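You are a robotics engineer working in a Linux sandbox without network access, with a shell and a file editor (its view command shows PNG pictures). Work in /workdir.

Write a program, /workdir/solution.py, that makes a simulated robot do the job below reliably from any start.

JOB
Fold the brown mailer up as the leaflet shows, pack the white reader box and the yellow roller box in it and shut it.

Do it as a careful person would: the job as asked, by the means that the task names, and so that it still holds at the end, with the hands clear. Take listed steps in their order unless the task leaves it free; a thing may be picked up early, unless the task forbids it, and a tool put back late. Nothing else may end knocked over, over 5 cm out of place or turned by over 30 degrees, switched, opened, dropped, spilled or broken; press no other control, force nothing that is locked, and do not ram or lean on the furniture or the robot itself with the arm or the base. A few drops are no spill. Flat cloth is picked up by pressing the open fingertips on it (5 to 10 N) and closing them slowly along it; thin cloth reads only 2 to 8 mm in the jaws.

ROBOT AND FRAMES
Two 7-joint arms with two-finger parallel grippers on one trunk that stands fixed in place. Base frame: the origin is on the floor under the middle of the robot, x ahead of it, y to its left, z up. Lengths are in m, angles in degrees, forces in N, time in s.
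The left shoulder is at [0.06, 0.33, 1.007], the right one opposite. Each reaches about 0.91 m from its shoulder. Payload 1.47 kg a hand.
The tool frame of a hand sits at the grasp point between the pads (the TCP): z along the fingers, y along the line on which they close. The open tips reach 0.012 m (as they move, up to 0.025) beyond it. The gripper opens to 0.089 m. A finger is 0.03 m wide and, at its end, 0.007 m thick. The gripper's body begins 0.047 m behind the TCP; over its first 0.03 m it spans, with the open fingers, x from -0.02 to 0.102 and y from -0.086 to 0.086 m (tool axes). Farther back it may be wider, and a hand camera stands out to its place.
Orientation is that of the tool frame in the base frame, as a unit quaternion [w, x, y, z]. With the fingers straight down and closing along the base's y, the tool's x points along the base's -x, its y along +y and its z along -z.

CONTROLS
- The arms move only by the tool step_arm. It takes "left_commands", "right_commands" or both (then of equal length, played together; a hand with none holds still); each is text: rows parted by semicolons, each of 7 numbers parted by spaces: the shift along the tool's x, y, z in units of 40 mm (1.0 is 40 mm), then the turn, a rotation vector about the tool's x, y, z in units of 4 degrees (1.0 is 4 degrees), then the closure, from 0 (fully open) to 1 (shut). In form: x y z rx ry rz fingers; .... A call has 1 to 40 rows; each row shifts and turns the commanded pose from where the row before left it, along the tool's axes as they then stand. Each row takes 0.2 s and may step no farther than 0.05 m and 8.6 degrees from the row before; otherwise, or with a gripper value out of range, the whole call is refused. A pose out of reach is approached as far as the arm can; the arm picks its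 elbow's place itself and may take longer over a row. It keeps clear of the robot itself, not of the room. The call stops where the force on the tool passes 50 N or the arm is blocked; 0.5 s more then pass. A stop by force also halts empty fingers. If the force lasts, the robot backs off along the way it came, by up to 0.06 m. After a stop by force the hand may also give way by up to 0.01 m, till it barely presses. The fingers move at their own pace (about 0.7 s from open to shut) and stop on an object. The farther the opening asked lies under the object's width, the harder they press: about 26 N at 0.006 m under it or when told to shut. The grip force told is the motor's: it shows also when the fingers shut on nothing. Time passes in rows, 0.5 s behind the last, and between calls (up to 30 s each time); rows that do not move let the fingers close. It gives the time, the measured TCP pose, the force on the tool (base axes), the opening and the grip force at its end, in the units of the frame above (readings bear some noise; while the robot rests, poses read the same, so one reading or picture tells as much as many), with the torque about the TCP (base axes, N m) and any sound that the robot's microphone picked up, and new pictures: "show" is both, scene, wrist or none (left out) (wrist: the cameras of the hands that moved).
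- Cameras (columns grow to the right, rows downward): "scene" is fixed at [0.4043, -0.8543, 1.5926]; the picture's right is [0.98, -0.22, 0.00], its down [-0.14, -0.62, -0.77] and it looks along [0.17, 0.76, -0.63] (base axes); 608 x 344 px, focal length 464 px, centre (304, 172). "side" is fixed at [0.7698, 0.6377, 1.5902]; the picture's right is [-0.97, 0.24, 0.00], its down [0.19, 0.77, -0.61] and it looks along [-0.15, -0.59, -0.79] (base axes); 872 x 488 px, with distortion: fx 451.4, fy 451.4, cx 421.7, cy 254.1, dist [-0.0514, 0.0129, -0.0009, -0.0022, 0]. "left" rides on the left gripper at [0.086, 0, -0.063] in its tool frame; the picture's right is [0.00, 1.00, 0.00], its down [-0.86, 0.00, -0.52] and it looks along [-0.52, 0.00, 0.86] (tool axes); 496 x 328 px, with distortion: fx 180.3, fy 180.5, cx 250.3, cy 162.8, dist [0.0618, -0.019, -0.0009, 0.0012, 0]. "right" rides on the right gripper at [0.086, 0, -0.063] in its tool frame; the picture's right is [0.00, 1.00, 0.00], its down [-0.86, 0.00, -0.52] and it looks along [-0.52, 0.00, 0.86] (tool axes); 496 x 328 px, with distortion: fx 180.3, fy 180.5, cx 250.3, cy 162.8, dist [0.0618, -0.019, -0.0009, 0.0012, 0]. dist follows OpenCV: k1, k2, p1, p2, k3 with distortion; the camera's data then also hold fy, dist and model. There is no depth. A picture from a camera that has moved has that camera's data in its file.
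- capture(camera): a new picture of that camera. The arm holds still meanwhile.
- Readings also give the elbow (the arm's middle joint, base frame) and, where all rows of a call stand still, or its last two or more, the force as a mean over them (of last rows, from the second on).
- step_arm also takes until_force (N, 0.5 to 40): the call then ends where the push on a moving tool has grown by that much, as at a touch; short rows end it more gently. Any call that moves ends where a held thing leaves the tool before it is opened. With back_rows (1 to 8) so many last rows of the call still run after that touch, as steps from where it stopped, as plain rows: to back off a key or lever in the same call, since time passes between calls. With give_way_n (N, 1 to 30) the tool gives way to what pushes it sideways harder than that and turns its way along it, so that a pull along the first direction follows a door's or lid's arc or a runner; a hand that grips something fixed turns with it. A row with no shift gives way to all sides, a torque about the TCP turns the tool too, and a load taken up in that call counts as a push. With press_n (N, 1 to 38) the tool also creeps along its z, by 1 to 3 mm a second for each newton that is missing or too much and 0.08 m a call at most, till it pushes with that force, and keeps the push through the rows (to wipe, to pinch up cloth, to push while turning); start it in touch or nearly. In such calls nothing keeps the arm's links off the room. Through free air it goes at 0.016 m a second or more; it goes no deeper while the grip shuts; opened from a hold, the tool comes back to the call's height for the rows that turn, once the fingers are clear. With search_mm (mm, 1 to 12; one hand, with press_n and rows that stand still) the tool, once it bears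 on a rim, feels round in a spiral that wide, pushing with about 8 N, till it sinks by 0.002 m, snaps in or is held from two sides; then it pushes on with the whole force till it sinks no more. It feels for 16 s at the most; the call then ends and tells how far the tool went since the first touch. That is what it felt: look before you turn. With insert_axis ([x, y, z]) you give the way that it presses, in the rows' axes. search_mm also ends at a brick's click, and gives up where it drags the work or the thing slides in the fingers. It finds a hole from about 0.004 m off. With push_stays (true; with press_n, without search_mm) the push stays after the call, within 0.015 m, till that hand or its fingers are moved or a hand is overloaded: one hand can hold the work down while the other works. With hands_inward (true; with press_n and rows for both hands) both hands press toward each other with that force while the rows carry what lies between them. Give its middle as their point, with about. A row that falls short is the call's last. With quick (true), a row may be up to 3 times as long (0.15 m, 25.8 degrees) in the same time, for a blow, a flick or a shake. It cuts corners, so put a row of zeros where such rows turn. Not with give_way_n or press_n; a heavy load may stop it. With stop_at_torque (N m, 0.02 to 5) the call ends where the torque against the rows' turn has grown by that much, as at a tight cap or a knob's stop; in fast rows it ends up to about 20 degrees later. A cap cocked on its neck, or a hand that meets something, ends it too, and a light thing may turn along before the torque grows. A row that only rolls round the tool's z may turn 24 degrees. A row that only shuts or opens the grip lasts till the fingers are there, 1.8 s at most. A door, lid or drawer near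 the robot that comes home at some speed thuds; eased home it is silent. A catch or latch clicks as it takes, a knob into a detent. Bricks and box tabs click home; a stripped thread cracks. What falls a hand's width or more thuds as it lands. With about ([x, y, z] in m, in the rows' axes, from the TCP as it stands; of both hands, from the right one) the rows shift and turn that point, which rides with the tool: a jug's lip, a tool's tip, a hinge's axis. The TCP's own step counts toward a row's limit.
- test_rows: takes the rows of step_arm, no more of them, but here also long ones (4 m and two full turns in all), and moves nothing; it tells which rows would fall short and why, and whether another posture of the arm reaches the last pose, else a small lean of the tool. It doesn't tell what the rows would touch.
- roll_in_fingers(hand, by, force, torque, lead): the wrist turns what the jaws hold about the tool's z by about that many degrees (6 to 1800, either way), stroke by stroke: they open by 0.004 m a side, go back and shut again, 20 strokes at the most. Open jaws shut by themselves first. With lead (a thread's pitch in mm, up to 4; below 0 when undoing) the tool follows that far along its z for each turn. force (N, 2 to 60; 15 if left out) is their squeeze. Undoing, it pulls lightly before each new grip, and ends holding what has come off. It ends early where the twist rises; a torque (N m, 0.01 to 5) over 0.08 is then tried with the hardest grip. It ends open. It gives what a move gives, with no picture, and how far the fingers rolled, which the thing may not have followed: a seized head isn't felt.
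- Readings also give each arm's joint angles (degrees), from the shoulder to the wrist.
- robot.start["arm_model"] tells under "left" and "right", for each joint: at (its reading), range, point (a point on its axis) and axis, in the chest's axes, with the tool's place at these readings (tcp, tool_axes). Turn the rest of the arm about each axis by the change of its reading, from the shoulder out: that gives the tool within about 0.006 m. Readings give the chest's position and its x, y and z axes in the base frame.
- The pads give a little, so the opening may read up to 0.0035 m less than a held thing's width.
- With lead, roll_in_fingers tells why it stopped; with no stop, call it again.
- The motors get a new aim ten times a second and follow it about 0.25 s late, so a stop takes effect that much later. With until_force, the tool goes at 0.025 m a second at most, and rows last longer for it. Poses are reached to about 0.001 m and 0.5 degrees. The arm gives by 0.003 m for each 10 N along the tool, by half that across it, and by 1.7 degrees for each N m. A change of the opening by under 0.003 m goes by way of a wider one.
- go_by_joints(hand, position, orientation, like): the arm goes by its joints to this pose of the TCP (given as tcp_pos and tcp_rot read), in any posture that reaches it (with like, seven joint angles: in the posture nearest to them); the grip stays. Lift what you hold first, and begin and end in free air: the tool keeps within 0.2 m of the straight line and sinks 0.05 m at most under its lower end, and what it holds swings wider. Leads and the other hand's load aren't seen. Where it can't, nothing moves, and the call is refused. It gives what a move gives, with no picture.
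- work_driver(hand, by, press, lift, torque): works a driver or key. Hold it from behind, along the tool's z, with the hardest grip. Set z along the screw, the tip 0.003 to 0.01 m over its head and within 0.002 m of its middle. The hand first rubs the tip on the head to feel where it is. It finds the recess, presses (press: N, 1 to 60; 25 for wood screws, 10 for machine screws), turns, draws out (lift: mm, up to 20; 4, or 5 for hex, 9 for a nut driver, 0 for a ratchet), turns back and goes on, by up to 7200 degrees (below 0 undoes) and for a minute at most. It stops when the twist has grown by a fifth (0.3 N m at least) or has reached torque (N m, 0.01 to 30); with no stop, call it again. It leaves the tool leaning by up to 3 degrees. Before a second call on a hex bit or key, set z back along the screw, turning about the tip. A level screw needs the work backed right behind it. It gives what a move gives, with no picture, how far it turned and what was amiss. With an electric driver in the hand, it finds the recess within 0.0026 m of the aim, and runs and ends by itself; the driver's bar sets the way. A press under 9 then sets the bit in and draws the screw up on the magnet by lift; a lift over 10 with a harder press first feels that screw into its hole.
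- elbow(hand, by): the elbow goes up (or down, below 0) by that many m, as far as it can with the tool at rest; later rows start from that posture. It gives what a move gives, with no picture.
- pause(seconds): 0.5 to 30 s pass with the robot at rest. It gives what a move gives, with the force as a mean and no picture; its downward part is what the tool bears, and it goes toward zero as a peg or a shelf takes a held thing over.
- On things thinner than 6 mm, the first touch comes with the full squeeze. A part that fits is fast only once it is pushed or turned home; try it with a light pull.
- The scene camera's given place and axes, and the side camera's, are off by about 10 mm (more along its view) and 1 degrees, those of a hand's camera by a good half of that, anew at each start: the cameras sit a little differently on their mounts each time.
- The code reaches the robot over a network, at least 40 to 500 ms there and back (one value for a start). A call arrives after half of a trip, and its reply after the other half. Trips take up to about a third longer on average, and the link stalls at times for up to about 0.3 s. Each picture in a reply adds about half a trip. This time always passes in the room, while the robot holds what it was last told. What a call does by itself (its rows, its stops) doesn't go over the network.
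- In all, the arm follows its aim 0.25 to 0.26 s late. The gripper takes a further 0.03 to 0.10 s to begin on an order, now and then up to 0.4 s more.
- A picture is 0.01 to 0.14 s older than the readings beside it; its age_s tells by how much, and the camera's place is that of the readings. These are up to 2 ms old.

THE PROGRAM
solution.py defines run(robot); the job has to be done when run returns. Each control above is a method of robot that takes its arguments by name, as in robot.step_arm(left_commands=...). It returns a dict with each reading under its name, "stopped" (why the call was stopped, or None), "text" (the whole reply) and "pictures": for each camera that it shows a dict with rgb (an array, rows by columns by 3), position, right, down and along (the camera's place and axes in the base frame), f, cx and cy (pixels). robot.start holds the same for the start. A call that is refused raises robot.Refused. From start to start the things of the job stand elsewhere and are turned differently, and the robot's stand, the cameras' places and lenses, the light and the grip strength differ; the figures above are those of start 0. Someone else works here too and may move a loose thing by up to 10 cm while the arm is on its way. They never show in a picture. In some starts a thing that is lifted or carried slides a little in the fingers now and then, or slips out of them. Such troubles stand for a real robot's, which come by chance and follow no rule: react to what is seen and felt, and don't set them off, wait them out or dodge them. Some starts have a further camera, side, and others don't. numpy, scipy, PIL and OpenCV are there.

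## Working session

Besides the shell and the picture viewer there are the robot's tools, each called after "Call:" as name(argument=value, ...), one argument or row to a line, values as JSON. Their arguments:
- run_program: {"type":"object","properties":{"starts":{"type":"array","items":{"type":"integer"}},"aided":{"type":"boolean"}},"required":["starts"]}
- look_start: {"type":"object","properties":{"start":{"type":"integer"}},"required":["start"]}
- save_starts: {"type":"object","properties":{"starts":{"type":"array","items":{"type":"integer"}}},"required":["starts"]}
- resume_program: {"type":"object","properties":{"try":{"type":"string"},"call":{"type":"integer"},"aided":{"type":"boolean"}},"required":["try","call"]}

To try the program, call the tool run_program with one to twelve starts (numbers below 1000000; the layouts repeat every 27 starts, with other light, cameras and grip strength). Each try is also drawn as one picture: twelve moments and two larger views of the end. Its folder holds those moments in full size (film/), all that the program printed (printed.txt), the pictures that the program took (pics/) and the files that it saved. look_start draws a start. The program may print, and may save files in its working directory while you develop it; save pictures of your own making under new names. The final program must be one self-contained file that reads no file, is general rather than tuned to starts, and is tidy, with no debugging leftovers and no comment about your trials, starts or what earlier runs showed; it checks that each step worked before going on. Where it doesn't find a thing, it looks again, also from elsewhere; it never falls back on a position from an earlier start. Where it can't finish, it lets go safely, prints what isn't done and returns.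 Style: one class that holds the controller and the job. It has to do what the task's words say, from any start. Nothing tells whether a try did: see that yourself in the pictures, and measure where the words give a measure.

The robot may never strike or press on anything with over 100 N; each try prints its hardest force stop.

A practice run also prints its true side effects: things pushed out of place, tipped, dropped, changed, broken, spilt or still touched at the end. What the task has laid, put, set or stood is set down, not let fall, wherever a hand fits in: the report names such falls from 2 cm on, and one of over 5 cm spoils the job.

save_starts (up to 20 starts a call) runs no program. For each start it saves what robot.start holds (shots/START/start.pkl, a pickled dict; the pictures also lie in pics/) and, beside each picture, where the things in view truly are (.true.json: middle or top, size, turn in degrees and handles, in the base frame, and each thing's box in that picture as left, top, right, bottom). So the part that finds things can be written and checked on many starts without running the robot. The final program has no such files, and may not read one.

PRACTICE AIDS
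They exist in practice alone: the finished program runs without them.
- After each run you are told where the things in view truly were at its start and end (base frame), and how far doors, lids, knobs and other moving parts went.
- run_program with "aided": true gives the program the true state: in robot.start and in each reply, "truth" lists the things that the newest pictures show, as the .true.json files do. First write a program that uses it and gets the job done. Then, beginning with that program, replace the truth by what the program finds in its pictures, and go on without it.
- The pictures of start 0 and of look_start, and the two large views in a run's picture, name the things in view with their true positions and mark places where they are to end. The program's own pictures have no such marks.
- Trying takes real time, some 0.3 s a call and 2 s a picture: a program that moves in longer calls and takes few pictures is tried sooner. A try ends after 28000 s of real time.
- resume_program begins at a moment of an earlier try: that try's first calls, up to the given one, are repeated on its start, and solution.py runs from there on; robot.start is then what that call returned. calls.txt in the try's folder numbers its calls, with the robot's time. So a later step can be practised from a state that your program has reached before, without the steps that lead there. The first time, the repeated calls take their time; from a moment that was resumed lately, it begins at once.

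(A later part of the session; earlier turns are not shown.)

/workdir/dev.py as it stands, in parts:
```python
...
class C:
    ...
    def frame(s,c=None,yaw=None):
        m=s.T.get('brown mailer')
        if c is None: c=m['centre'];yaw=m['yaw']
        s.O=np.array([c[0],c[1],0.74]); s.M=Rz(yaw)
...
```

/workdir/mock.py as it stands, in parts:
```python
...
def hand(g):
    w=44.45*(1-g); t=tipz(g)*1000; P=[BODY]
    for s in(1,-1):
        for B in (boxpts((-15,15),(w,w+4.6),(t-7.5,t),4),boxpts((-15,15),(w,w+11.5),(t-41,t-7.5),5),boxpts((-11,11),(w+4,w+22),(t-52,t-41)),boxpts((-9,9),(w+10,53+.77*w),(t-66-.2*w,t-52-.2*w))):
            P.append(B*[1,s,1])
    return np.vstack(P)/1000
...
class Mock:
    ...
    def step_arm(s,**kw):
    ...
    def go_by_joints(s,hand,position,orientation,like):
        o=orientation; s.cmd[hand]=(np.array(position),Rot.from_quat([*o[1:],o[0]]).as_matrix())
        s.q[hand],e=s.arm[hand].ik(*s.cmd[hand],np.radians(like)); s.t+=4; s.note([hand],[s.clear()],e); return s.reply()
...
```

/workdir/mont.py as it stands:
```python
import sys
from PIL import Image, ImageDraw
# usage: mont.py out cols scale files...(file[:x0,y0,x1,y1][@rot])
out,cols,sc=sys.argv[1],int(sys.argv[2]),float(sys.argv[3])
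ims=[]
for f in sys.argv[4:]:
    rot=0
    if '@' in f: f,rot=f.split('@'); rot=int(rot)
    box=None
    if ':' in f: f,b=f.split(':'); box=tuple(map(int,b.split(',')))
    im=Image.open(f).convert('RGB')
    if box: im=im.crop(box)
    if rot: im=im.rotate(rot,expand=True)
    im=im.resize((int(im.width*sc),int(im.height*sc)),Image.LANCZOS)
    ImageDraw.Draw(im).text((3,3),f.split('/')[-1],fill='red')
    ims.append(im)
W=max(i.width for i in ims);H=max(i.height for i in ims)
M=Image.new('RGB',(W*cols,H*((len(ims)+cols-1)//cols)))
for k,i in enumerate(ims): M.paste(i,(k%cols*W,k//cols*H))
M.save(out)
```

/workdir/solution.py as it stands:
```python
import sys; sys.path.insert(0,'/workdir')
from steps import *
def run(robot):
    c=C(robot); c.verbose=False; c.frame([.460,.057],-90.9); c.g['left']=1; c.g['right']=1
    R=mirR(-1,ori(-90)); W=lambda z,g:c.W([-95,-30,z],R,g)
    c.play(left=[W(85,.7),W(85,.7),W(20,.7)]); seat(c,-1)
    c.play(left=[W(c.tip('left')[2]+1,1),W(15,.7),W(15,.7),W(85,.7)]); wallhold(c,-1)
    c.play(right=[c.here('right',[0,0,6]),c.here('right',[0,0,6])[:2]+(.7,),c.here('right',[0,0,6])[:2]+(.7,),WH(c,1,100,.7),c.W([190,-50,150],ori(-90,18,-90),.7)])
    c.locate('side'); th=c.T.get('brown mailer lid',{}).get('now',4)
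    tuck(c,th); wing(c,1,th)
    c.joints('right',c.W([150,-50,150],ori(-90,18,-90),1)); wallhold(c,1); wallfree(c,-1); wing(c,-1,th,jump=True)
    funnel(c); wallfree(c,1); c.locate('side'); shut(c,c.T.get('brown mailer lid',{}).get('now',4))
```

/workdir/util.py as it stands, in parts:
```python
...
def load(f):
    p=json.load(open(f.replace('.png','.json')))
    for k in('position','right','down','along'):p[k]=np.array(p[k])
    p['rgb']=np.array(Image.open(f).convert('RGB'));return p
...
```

View /workdir/v/a.png

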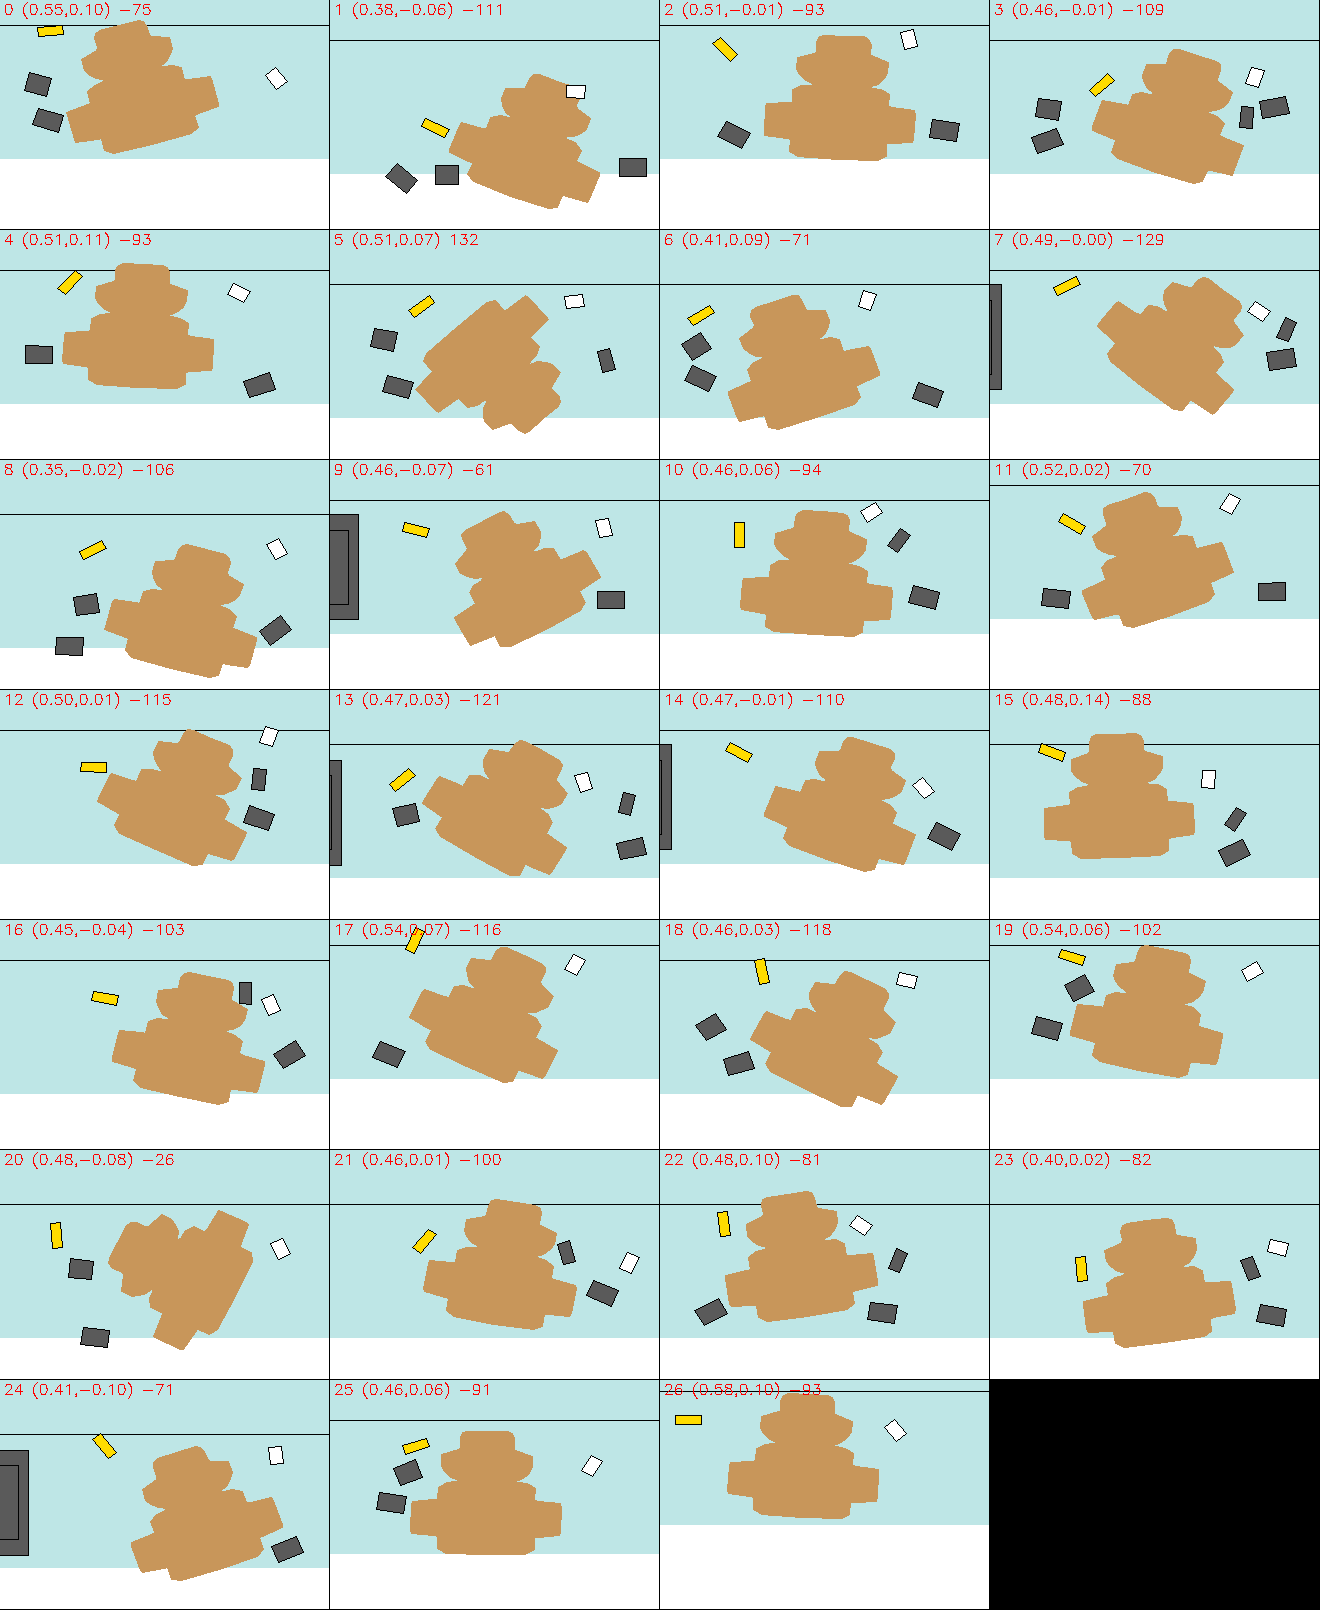

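```bash
cd /workdir; ls shots/0/pics shots/3/pics; python mont.py v/a.png 4 0.8 $(for s in 0 1 2 5 7 8 13 17 20 21 24 26; do ls shots/$s/pics/*scene.png; done) $(for s in 1 5 17 26; do ls shots/$s/pics/*left.png shots/$s/pics/*right.png; done)
```

```text
shots/0/pics:
000_left.json
000_left.png
000_left.true.json
000_right.json
000_right.png
000_right.true.json
000_scene.json
000_scene.png
000_scene.true.json
000_side.json
000_side.png
000_side.true.json

shots/3/pics:
000_left.json
000_left.png
000_left.true.json
000_right.json
000_right.png
000_right.true.json
000_scene.json
000_scene.png
000_scene.true.json
000_side.json
000_side.png
000_side.true.json
```

View /workdir/v/a.png

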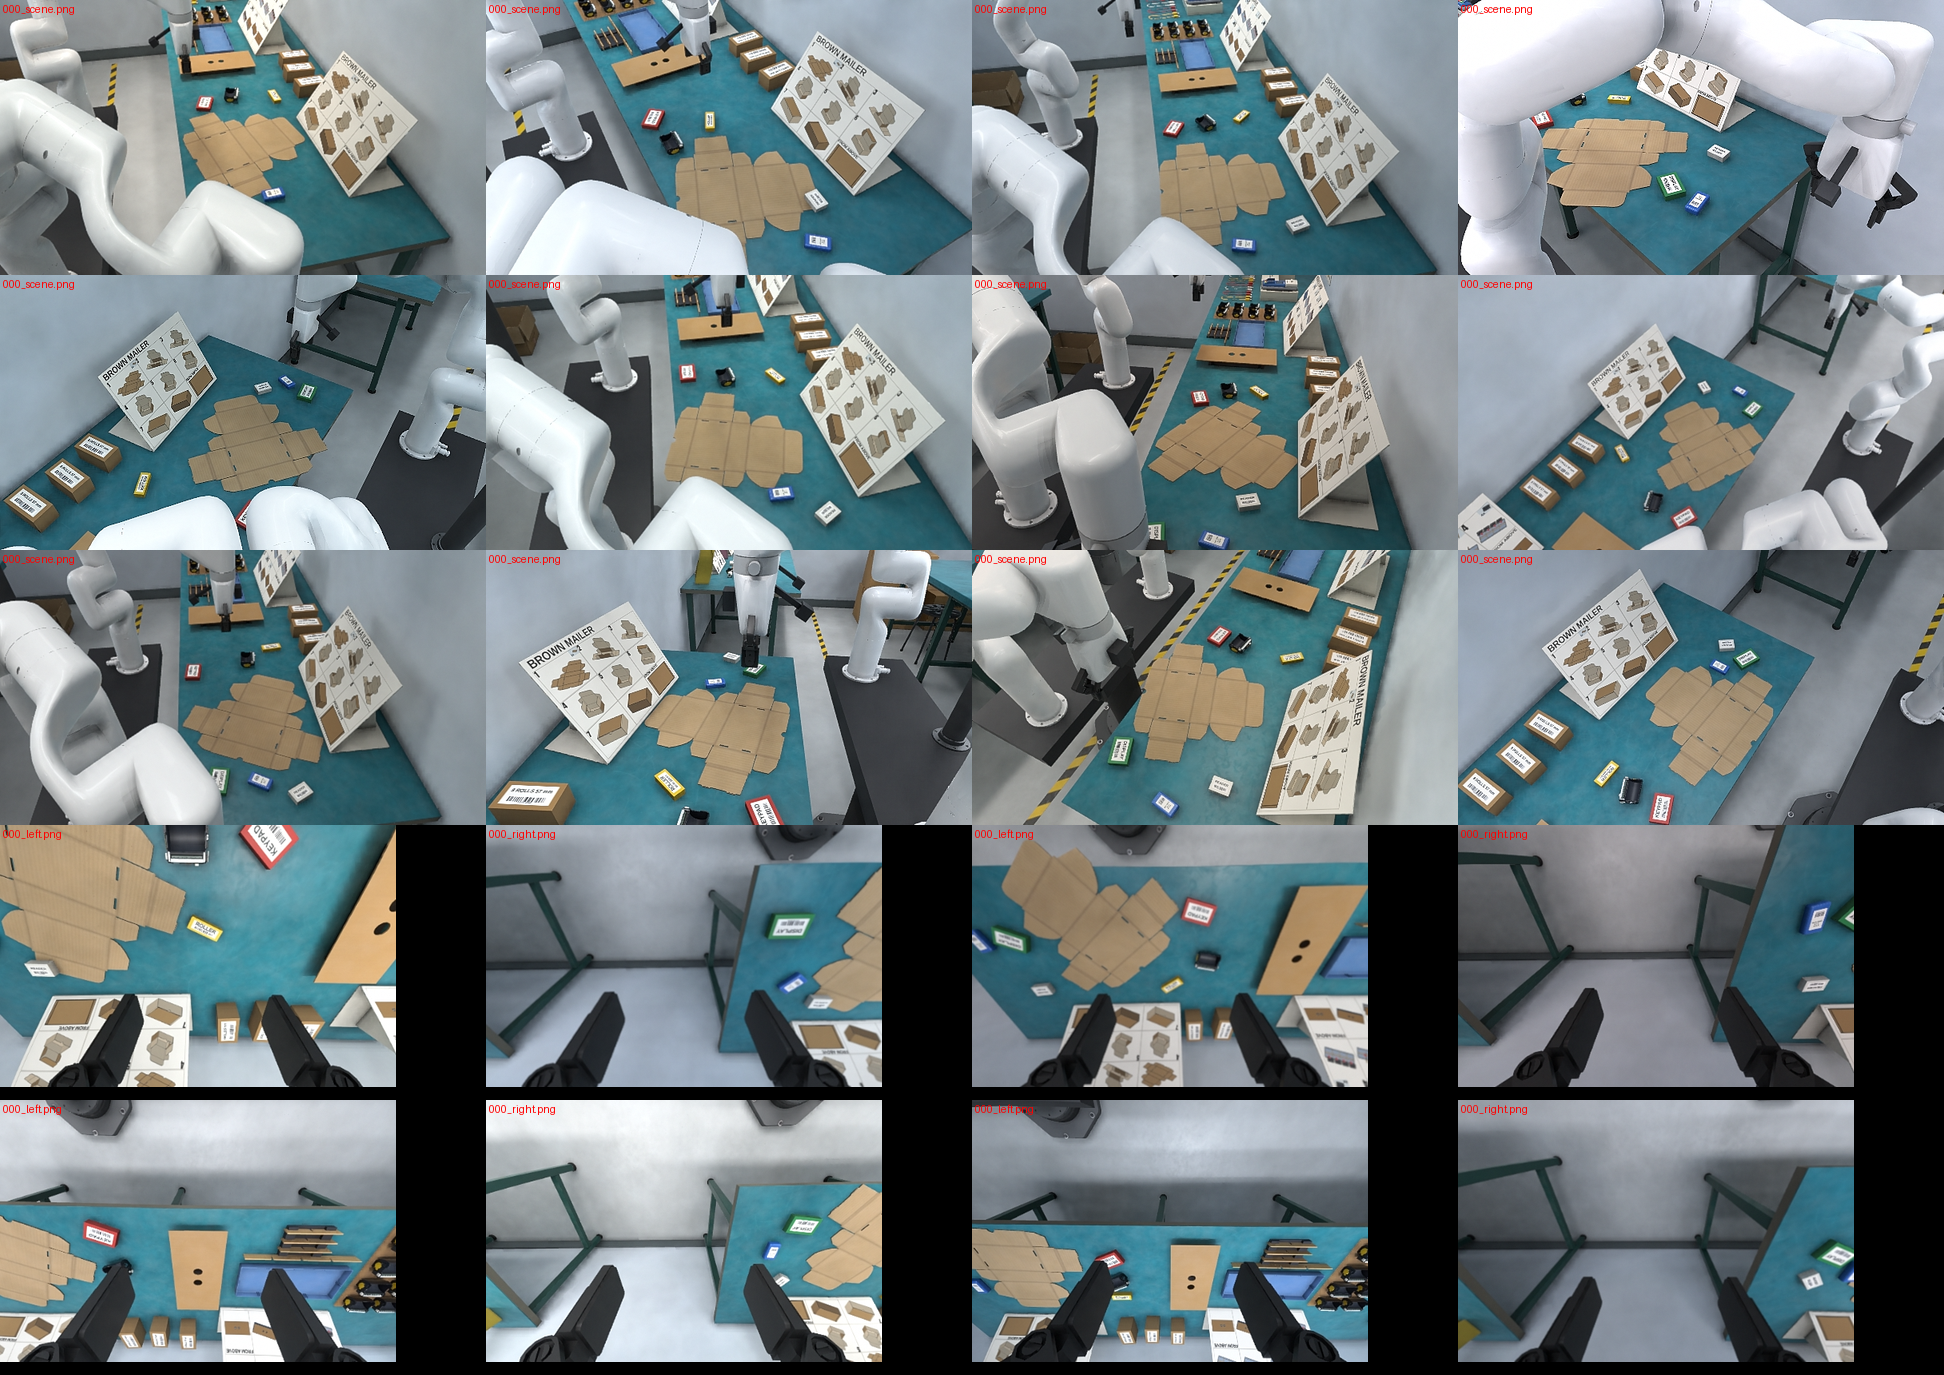

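```bash
cd /workdir
python - <<'E'
import pickle,numpy as np
for s in range(0,27,2):
    st=pickle.load(open(f'/workdir/shots/{s}/start.pkl','rb'))
    print(s,st['left_tcp_pos'],st['left_joint angles'],st['right_tcp_pos'],st['right_joint angles'][6],list(st['pictures']),st['left_opening'])
print(st.keys()); print({k:v for k,v in st['pictures']['left'].items() if k!='rgb'}); print(st['arm_model']['left']['range'])
E
```

```text
0 [0.4518, 0.2844, 0.9964] [76.0, -33.0, -57.6, 126.5, -28.5, 74.6, -148.7] [0.476, -0.6359, 1.0045] 143.3 ['scene', 'right', 'left', 'side'] 0.0889
2 [0.3468, 0.6096, 1.041] [-53.4, -15.4, 8.1, 120.6, 2.2, 74.7, 133.8] [0.4454, -0.6733, 1.0216] 137.7 ['scene', 'right', 'left', 'side'] 0.0888
4 [0.3086, 0.644, 1.0218] [-11.2, -18.8, -35.4, 123.2, -11.3, 72.7, 138.3] [0.3909, -0.5558, 1.0745] 141.3 ['scene', 'right', 'left', 'side'] 0.0888
6 [0.388, 0.252, 1.0704] [81.8, -46.9, -44.9, 123.9, -31.2, 92.7, -134.1] [0.4069, -0.53, 1.066] 140.3 ['scene', 'right', 'left', 'side'] 0.0887
8 [0.4252, 0.1827, 1.0657] [38.9, -17.2, -14.4, 117.7, -4.3, 79.0, -154.1] [0.3392, -0.6173, 1.0231] 141.4 ['scene', 'right', 'left', 'side'] 0.0885
10 [0.3168, 0.6375, 1.0152] [-46.7, -14.8, -3.0, 124.4, -0.8, 70.4, 130.6] [0.4384, -0.148, 1.0255] -141.5 ['scene', 'right', 'left', 'side'] 0.0891
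12 [0.4424, 0.1347, 1.0639] [57.4, -11.0, -27.4, 111.4, -5.1, 78.4, -148.5] [0.6176, -0.2083, 0.9776] -154.5 ['scene', 'right', 'left', 'side'] 0.0886
14 [0.3553, 0.6004, 1.0238] [-51.9, -15.2, 8.4, 123.1, 2.3, 71.9, 135.5] [0.4051, -0.224, 1.0771] -139.4 ['scene', 'right', 'left', 'side'] 0.0886
16 [0.446, 0.1233, 1.0583] [41.1, -8.2, -12.0, 110.7, -1.8, 77.4, -150.3] [0.4765, -0.296, 1.0156] -157.8 ['scene', 'right', 'left', 'side'] 0.0887
18 [0.3431, 0.6133, 1.0306] [-54.0, -15.3, 8.0, 122.1, 2.2, 73.0, 133.1] [0.4498, -0.6681, 1.0577] 136.6 ['scene', 'right', 'left', 'side'] 0.0889
20 [0.429, 0.1739, 1.012] [39.0, -15.2, -14.5, 124.8, -4.0, 70.0, -153.6] [0.332, -0.6239, 1.03] 130.9 ['scene', 'right', 'left', 'side'] 0.0887
22 [0.2935, 0.6556, 1.0494] [-35.1, -16.0, -16.8, 119.1, -4.7, 76.3, 129.9] [0.3841, -0.0769, 1.0813] -141.0 ['scene', 'right', 'left', 'side'] 0.0884
24 [0.4852, 0.6224, 0.9752] [-7.1, 9.7, -29.5, 105.1, 5.2, 66.5, 141.7] [0.4087, -0.2943, 1.0814] -145.2 ['scene', 'right', 'left', 'side'] 0.0887
26 [0.3038, 0.6477, 1.0685] [-23.5, -17.0, -24.7, 116.0, -7.1, 79.6, 134.0] [0.4906, -0.6146, 0.9907] 140.0 ['scene', 'right', 'left', 'side'] 0.0888
dict_keys(['stopped', 'text', 'clock', 'left_tcp_pos', 'left_tcp_rot', 'left_force', 'left_moment', 'left_opening', 'left_grip_force', 'left_joint angles', 'left_elbow', 'right_tcp_pos', 'right_tcp_rot', 'right_force', 'right_moment', 'right_opening', 'right_grip_force', 'right_joint angles', 'right_elbow', 'chest position', 'chest axes', 'pictures', 'arm_model'])
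{'position': array([0.2175, 0.6481, 1.1318]), 'right': array([1.e-03, 1.e+00, 6.e-04]), 'down': array([ 0.8558, -0.0012,  0.5172]), 'along': array([ 5.172e-01, -1.000e-04, -8.558e-01]), 'f': 180.3, 'cx': 250.3, 'cy': 162.8, 'fy': 180.5, 'dist': array([ 0.0618, -0.019 , -0.0009,  0.0012,  0.    ]), 'model': 'radial', 'age_s': 0.121}
[[-175.0, 175.0], [-116.0, 118.0], [-175.0, 175.0], [-3.0, 181.0], [-175.0, 175.0], [-95.0, 178.0], [-175.0, 175.0]]
```

```bash
cd /workdir; mkdir -p src; cat > src/00_head.py <<'E'
"""Fold a roll-end mailer, pack the reader box and the roller box in it and shut it.

Lengths are in mm and angles in degrees. The mailer's frame has its origin on the bench under the
middle of the base panel, u to the right, v toward the lid and z up. A waypoint is a tuple of the
TCP's position, the tool's axes (both in the robot's frame) and the closure of the jaws.
"""
import cv2
import numpy as np
from scipy import ndimage
from scipy.spatial.transform import Rotation

BENCH = 740.0
CARD = 2.5
JAWS = 88.9
ARM_STIFFNESS = 2.4  # N per mm
RIGHT, LEFT = 1, -1
HAND = {RIGHT: 'right', LEFT: 'left'}

# Creases of the blank, and the heights and lengths that follow from them.
SIDE_U, WALL_V, HINGE_Z = 98.3, 56.5, 1.2
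OUTER, TOP, STRIP = 61.0, 6.9, 128.0
LID_Z, LID, WING_U, EAR_U = 62.0, 109.7, 86.6, 95.0
RIM_U, RIM_Z = 95.0, 63.5

# The things to pack: the hand that fetches each, its size and its place along u in the mailer.
GOODS = {
    'white reader box': (RIGHT, (56, 40, 18), 28),
    'yellow roller box': (LEFT, (78, 30, 18), -26),
}

# Corners of the shut fingertips in tool axes, from the middle of their end.
FINGER_CORNERS = np.array([[x, side * y, -h] for x in (-15, 15) for side in (-1, 1)
                           for y, h in ((4.6, 0), (11.5, 7.5))])


def sind(angle):
    return np.sin(np.radians(angle))


def cosd(angle):
    return np.cos(np.radians(angle))


def heading(angle):
    return np.array([cosd(angle), sind(angle)])


def wrap(angle, period=360):
    return (angle + period / 2) % period - period / 2


def rotation(axis, angle):
    """Matrix that turns about a unit axis."""
    x, y, z = axis
    cross = np.array([[0, -z, y], [z, 0, -x], [-y, x, 0]])
    return np.eye(3) + sind(angle) * cross + (1 - cosd(angle)) * cross @ cross


def yawed(angle):
    return rotation((0, 0, 1), angle)


def blend(first, second, share):
    """Axes part of the way from the first to the second."""
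    return first @ Rotation.from_rotvec(share * Rotation.from_matrix(first.T @ second).as_rotvec()).as_matrix()


def downward(camera, lean=0, toward=0):
    """Tool axes with the fingers down, the camera on one bearing and the wrist leaning toward another."""
    return yawed(toward) @ rotation((0, 1, 0), lean) @ yawed(camera - toward) @ np.diag([1., -1, -1])


def sideways(wrist, camera):
    """Tool axes with the wrist in one direction from the fingers and the camera nearest to another."""
    z = -np.array(wrist, float) / np.linalg.norm(wrist)
    x = np.array(camera, float) - z * (z @ camera)
    x /= np.linalg.norm(x)
    return np.column_stack([x, np.cross(z, x), z])


def tip_reach(closure):
    """How far the fingertips stand out beyond the TCP."""
    return np.sqrt(55 ** 2 - (JAWS * (1 - closure) / 2 - 9) ** 2) - 30.04


def closure_for(width):
    return 1 - width / JAWS


def touching(point, push, axes):
    """Place of the shut fingertips at which they just reach a card's face at the point."""
    push = np.array(push, float) / np.linalg.norm(push)
    return np.array(point, float) - push * (CARD / 2 + (FINGER_CORNERS @ axes.T @ push).max())

E
cat > src/10_motion.py <<'E'

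class MailerJob:
    """Controller of both arms and the steps of the job. A step that goes wrong raises RuntimeError."""

    def __init__(self, robot):
        self.robot = robot
        self.reading = robot.start
        self.arms = robot.start['arm_model']
        self.chest = np.array(robot.start['chest position']) * 1000
        self.aim = {side: self.pose(side) for side in HAND}
        self.unsure = {side: False for side in HAND}
        self.closure = {side: 0.0 for side in HAND}
        self.mount = {side: np.zeros(6) for side in HAND}
        self.clicks = 0
        self.angle = {name: 0.0 for name in PANELS}
        self.done = []
        self.set_frame((450, 0), -90)

    # ---------------------------------------------------------------- frames and readings

    def set_frame(self, middle, yaw):
        self.origin = np.array([middle[0], middle[1], BENCH])
        self.yaw = yaw
        self.axes = yawed(yaw)

    def pose(self, side):
        w, x, y, z = self.reading[HAND[side] + '_tcp_rot']
        return np.array(self.reading[HAND[side] + '_tcp_pos']) * 1000, Rotation.from_quat([x, y, z, w]).as_matrix()

    def opening(self, side):
        return self.reading[HAND[side] + '_opening'] * 1000

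    def force(self, side):
        return self.axes.T @ self.reading[HAND[side] + '_force']

    def tip(self, side, offset=(0, 0, 0)):
        """Measured place of the fingertips in the mailer's frame."""
        position, axes = self.pose(side)
        reach = tip_reach(closure_for(self.opening(side)))
        return self.axes.T @ (position + axes @ (np.array(offset) + [0, 0, reach]) - self.origin)

    def at(self, point, axes, closure=1, offset=(0, 0, 0), side=RIGHT):
        """Waypoint that puts the fingertips, plus an offset in tool axes, at a point of the mailer's frame.

        With side LEFT everything is mirrored, so that one description serves both halves."""
        mirror, flip = np.diag([side, 1, 1]), np.diag([1, side, 1])
        axes = self.axes @ mirror @ axes @ flip
        reach = flip @ offset + [0, 0, tip_reach(closure)]
        return self.origin + self.axes @ mirror @ point - axes @ reach, axes, closure

    def here(self, side, shift=(0, 0, 0), closure=None):
        """The hand's present aim, shifted in the mailer's frame."""
        position, axes = self.aim[side]
        return position + self.axes @ shift, axes, self.closure[side] if closure is None else closure

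    def shifted(self, waypoint, shift):
        return waypoint[0] + self.axes @ shift, waypoint[1], waypoint[2]

    def turned(self, waypoint, point, axis, angle):
        """The waypoint turned about a line of the mailer's frame."""
        turn = rotation(self.axes @ axis, angle)
        pivot = self.origin + self.axes @ point
        return pivot + turn @ (waypoint[0] - pivot), turn @ waypoint[1], waypoint[2]

    # ---------------------------------------------------------------- arm model

    def chain(self, side, joints):
        """TCP, tool axes, and a point and the direction of each joint's axis."""
        arm = self.arms[HAND[side]]
        turn, shift, points, directions = np.eye(3), np.zeros(3), [], []
        for point, axis, rest, joint in zip(arm['point'], arm['axis'], arm['at'], joints):
            point, axis = np.array(point) * 1000 + self.chest, np.array(axis) / np.linalg.norm(axis)
            points.append(turn @ point + shift)
            directions.append(turn @ axis)
            step = rotation(axis, joint - rest)
            shift, turn = shift + turn @ (point - step @ point), turn @ step
        tcp = turn @ (np.array(arm['tcp']) * 1000 + self.chest) + shift
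        return tcp, turn @ np.array(arm['tool_axes']).T, np.array(points), np.array(directions)

    def shoulder(self, side):
        return np.array(self.arms[HAND[side]]['point'][0]) * 1000 + self.chest

    def posture(self, side, waypoint):
        """Joint angles for a waypoint with the elbow up and the wrist bent down, and by how much they miss it."""
        arm = self.arms[HAND[side]]
        low, high = np.array(arm['range']).T + [[3], [-3]]
        low[5] = 0
        toward = waypoint[0] - self.shoulder(side)
        bearing = np.sign(arm['axis'][0][2]) * np.degrees(np.arctan2(toward[1], toward[0]))
        best = None
        for roll in (0, -115, 115):
            joints = np.array([bearing, 25, 0, 90, 0, 55, roll], float)
            for step in range(30):
                tcp, axes, points, directions = self.chain(side, joints)
                error = np.r_[waypoint[0] - tcp, 200 * Rotation.from_matrix(waypoint[1] @ axes.T).as_rotvec()]
                jacobian = np.vstack([np.cross(directions, tcp - points).T, 200 * directions.T])
                jacobian[:, 2] = 0
                change = np.degrees(np.linalg.solve(jacobian.T @ jacobian + 100 * np.eye(7), jacobian.T @ error))
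                joints = np.clip(joints + change * min(1, 25 / (np.abs(change).max() + 1e-9)), low, high)
                if np.abs(change).max() < 0.02:
                    break
            miss = np.linalg.norm(error)
            if best is None or miss < best[1]:
                best = joints, miss
            if miss < 0.5:
                break
        return best

    # ---------------------------------------------------------------- motion

    def note(self, reading):
        self.reading = reading
        self.clicks += sum(line.count('click') for line in reading['text'].split('\n') if line.startswith('heard'))

    def rows(self, paths):
        """Rows of step_arm that take the hands through their waypoints in step."""
        rows = {side: [] for side in paths}
        now = {side: self.aim[side] for side in paths}
        for index in range(max(map(len, paths.values()))):
            goal = {side: path[min(index, len(path) - 1)] for side, path in paths.items()}
            shift = {side: goal[side][0] - now[side][0] for side in paths}
            turn = {side: Rotation.from_matrix(now[side][1].T @ goal[side][1]).as_rotvec(degrees=True)
                    for side in paths}
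            count = 1
            for side in paths:
                rolls = np.linalg.norm(turn[side][:2]) < 1e-4 and np.linalg.norm(shift[side]) < 1e-4
                need = max(np.linalg.norm(shift[side]) / 40, np.linalg.norm(turn[side]) / (23.5 if rolls else 8.5))
                count = max(count, int(np.ceil(need - 1e-6)))
            for side in paths:
                axes = now[side][1]
                for _ in range(count):
                    row = [*(axes.T @ shift[side] / count / 40), *(turn[side] / count / 4), goal[side][2]]
                    rows[side].append(' '.join('%.5f' % number for number in row))
                    axes = axes @ Rotation.from_rotvec(turn[side] / count, degrees=True).as_matrix()
            now = goal
        return rows

    def move(self, paths, **options):
        """Run each hand through its list of waypoints."""
        rows = self.rows(paths)
        short = False
        for first in range(0, len(next(iter(rows.values()))), 40):
            commands = {HAND[side] + '_commands': ';'.join(lines[first:first + 40]) for side, lines in rows.items()}
            self.note(self.robot.step_arm(**commands, **options))
            short = short or 'out of reach' in self.reading['text']
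            if self.reading['stopped']:
                break
        stopped = self.reading['stopped']
        for side, path in paths.items():
            position, axes = self.pose(side)
            push = np.array(self.reading[HAND[side] + '_force'])
            self.closure[side] = path[-1][2]
            if stopped or short or 'press_n' in options:
                self.aim[side], self.unsure[side] = (position - push / ARM_STIFFNESS, axes), True
            elif self.unsure[side] and np.linalg.norm(push) < 2:
                self.aim[side], self.unsure[side] = (position, axes), False
            else:
                self.aim[side] = path[-1][:2]
        if stopped and 'held thing left' in stopped:
            self.move({side: self.rest_of(side, path) for side, path in paths.items()}, **options)
        elif stopped and 'until_force' not in options:
            raise RuntimeError('the arm was stopped: ' + stopped)

    def rest_of(self, side, path):
        """The part of a path that lies ahead of the hand."""
        distances = [np.linalg.norm(waypoint[0] - self.aim[side][0]) for waypoint in path]
        return path[int(np.argmin(distances)):]

    def swing(self, side, waypoint):
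        """Go to a waypoint in free air by the joints, which also unwinds the wrist."""
        x, y, z, w = Rotation.from_matrix(waypoint[1]).as_quat()
        try:
            self.note(self.robot.go_by_joints(hand=HAND[side], position=(waypoint[0] / 1000).tolist(),
                                              orientation=[float(w), float(x), float(y), float(z)],
                                              like=self.posture(side, waypoint)[0].tolist()))
        except self.robot.Refused as refusal:
            raise RuntimeError('the %s arm found no way: %s' % (HAND[side], refusal))
        self.aim[side], self.unsure[side] = self.pose(side), False
        if self.reading['stopped']:
            raise RuntimeError('the arm was stopped: ' + self.reading['stopped'])

    def push(self, side, newtons, direction, waypoints, **options):
        """Creep in a direction of the mailer's frame till the hand pushes with that force."""
        axis = self.aim[side][1].T @ self.axes @ direction
        self.move({side: waypoints}, press_n=newtons, insert_axis=axis.tolist(), **options)

    def press(self, side, newtons, rows=6, want=None):
        """Press down and stay so. A pressing arm also shoves away from its shoulder, which is made up for.

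        With want, the sideways force on the hand is then trimmed to that."""
        outward = (self.axes.T @ (self.aim[side][0] - self.shoulder(side)))[:2]
        trim = np.r_[-0.22 * newtons * outward / np.linalg.norm(outward), 0]
        if want is not None:
            trim[:2] -= 0.5 * np.array(want)
        shares = np.interp(range(rows), [1, rows - 3], [0, 1])
        self.push(side, newtons, (0, 0, -1), [self.here(side, trim * share) for share in shares], push_stays=True)
        for _ in range(0 if want is None else 2):
            excess = self.force(side)[:2] - want
            if np.linalg.norm(excess) < 5:
                break
            self.push(side, newtons, (0, 0, -1), [self.here(side, np.r_[0.45 * excess, 0])] * 3, push_stays=True)

    def settle(self, side, height, offset=(0, 0, 0)):
        """Bring the fingertips to a height more exactly than a plain move does."""
        for _ in range(3):
            error = height - self.tip(side, offset)[2]
            if abs(error) < 0.25:
                break
            self.move({side: [self.here(side, (0, 0, error))]})
E
cat > /tmp/survey.py <<'E'
PANELS={}
def run(robot):
    import json
    j=MailerJob(robot)
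    P=lambda s,u,v,z,cam,lean=0,to=0:j.at((u,v,z),downward(cam,lean,to),1,side=s)
    for s in HAND: j.swing(s,P(s,170,20,300,-90))
    j.move({s:[P(s,170,20,300,-90)] for s in HAND},show='wrist')
    j.move({s:[P(s,170,120,300,-180)] for s in HAND},show='wrist')
    j.move({s:[P(s,130,60,250,-270)] for s in HAND},show='wrist')
    j.move({s:[P(s,110,60,190,-360)] for s in HAND},show='both')
    print(j.reading['text']); print(j.reading['truth'])
E
cat src/00_head.py src/10_motion.py /tmp/survey.py > solution.py; python - <<'E'
import sys; sys.path.insert(0,'/workdir')
from mock import Mock
import solution
try: solution.run(Mock())
except KeyError as e: print(e)
E
```

```text
  1 swing:267        t    4 hands  99 arms  293 bodyz  207  207 minx  324  353  [  21   -8    0  109    0   78 -159]
  2 swing:267        t    8 hands  99 arms  232 bodyz  207  207 minx  353  353  [  21   -8    0  109    0   78 -159]
  3                  t    9 hands  99 arms  251 bodyz  207  207 minx  353  353  [  21   -8    0  109    0   78 -159] [  21   -8    0  109    0   78 -159]
  4                  t   12 hands  99 arms  201 bodyz  207  207 minx  369  369  [ 17  11   0  87   0  82 -73] [ 17  11   0  87   0  82 -73]
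  5                  t   15 hands  99 arms  171 bodyz  207  207 minx  399  399  [ 24   3   0 106   0  71  24] [ 24   3   0 106   0  71  24]
  6                  t   18 hands  99 arms  130 bodyz  207  207 minx  400  400  [ 26   7   0 111   0  62 116] [ 26   7   0 111   0  62 116]

'truth'
```

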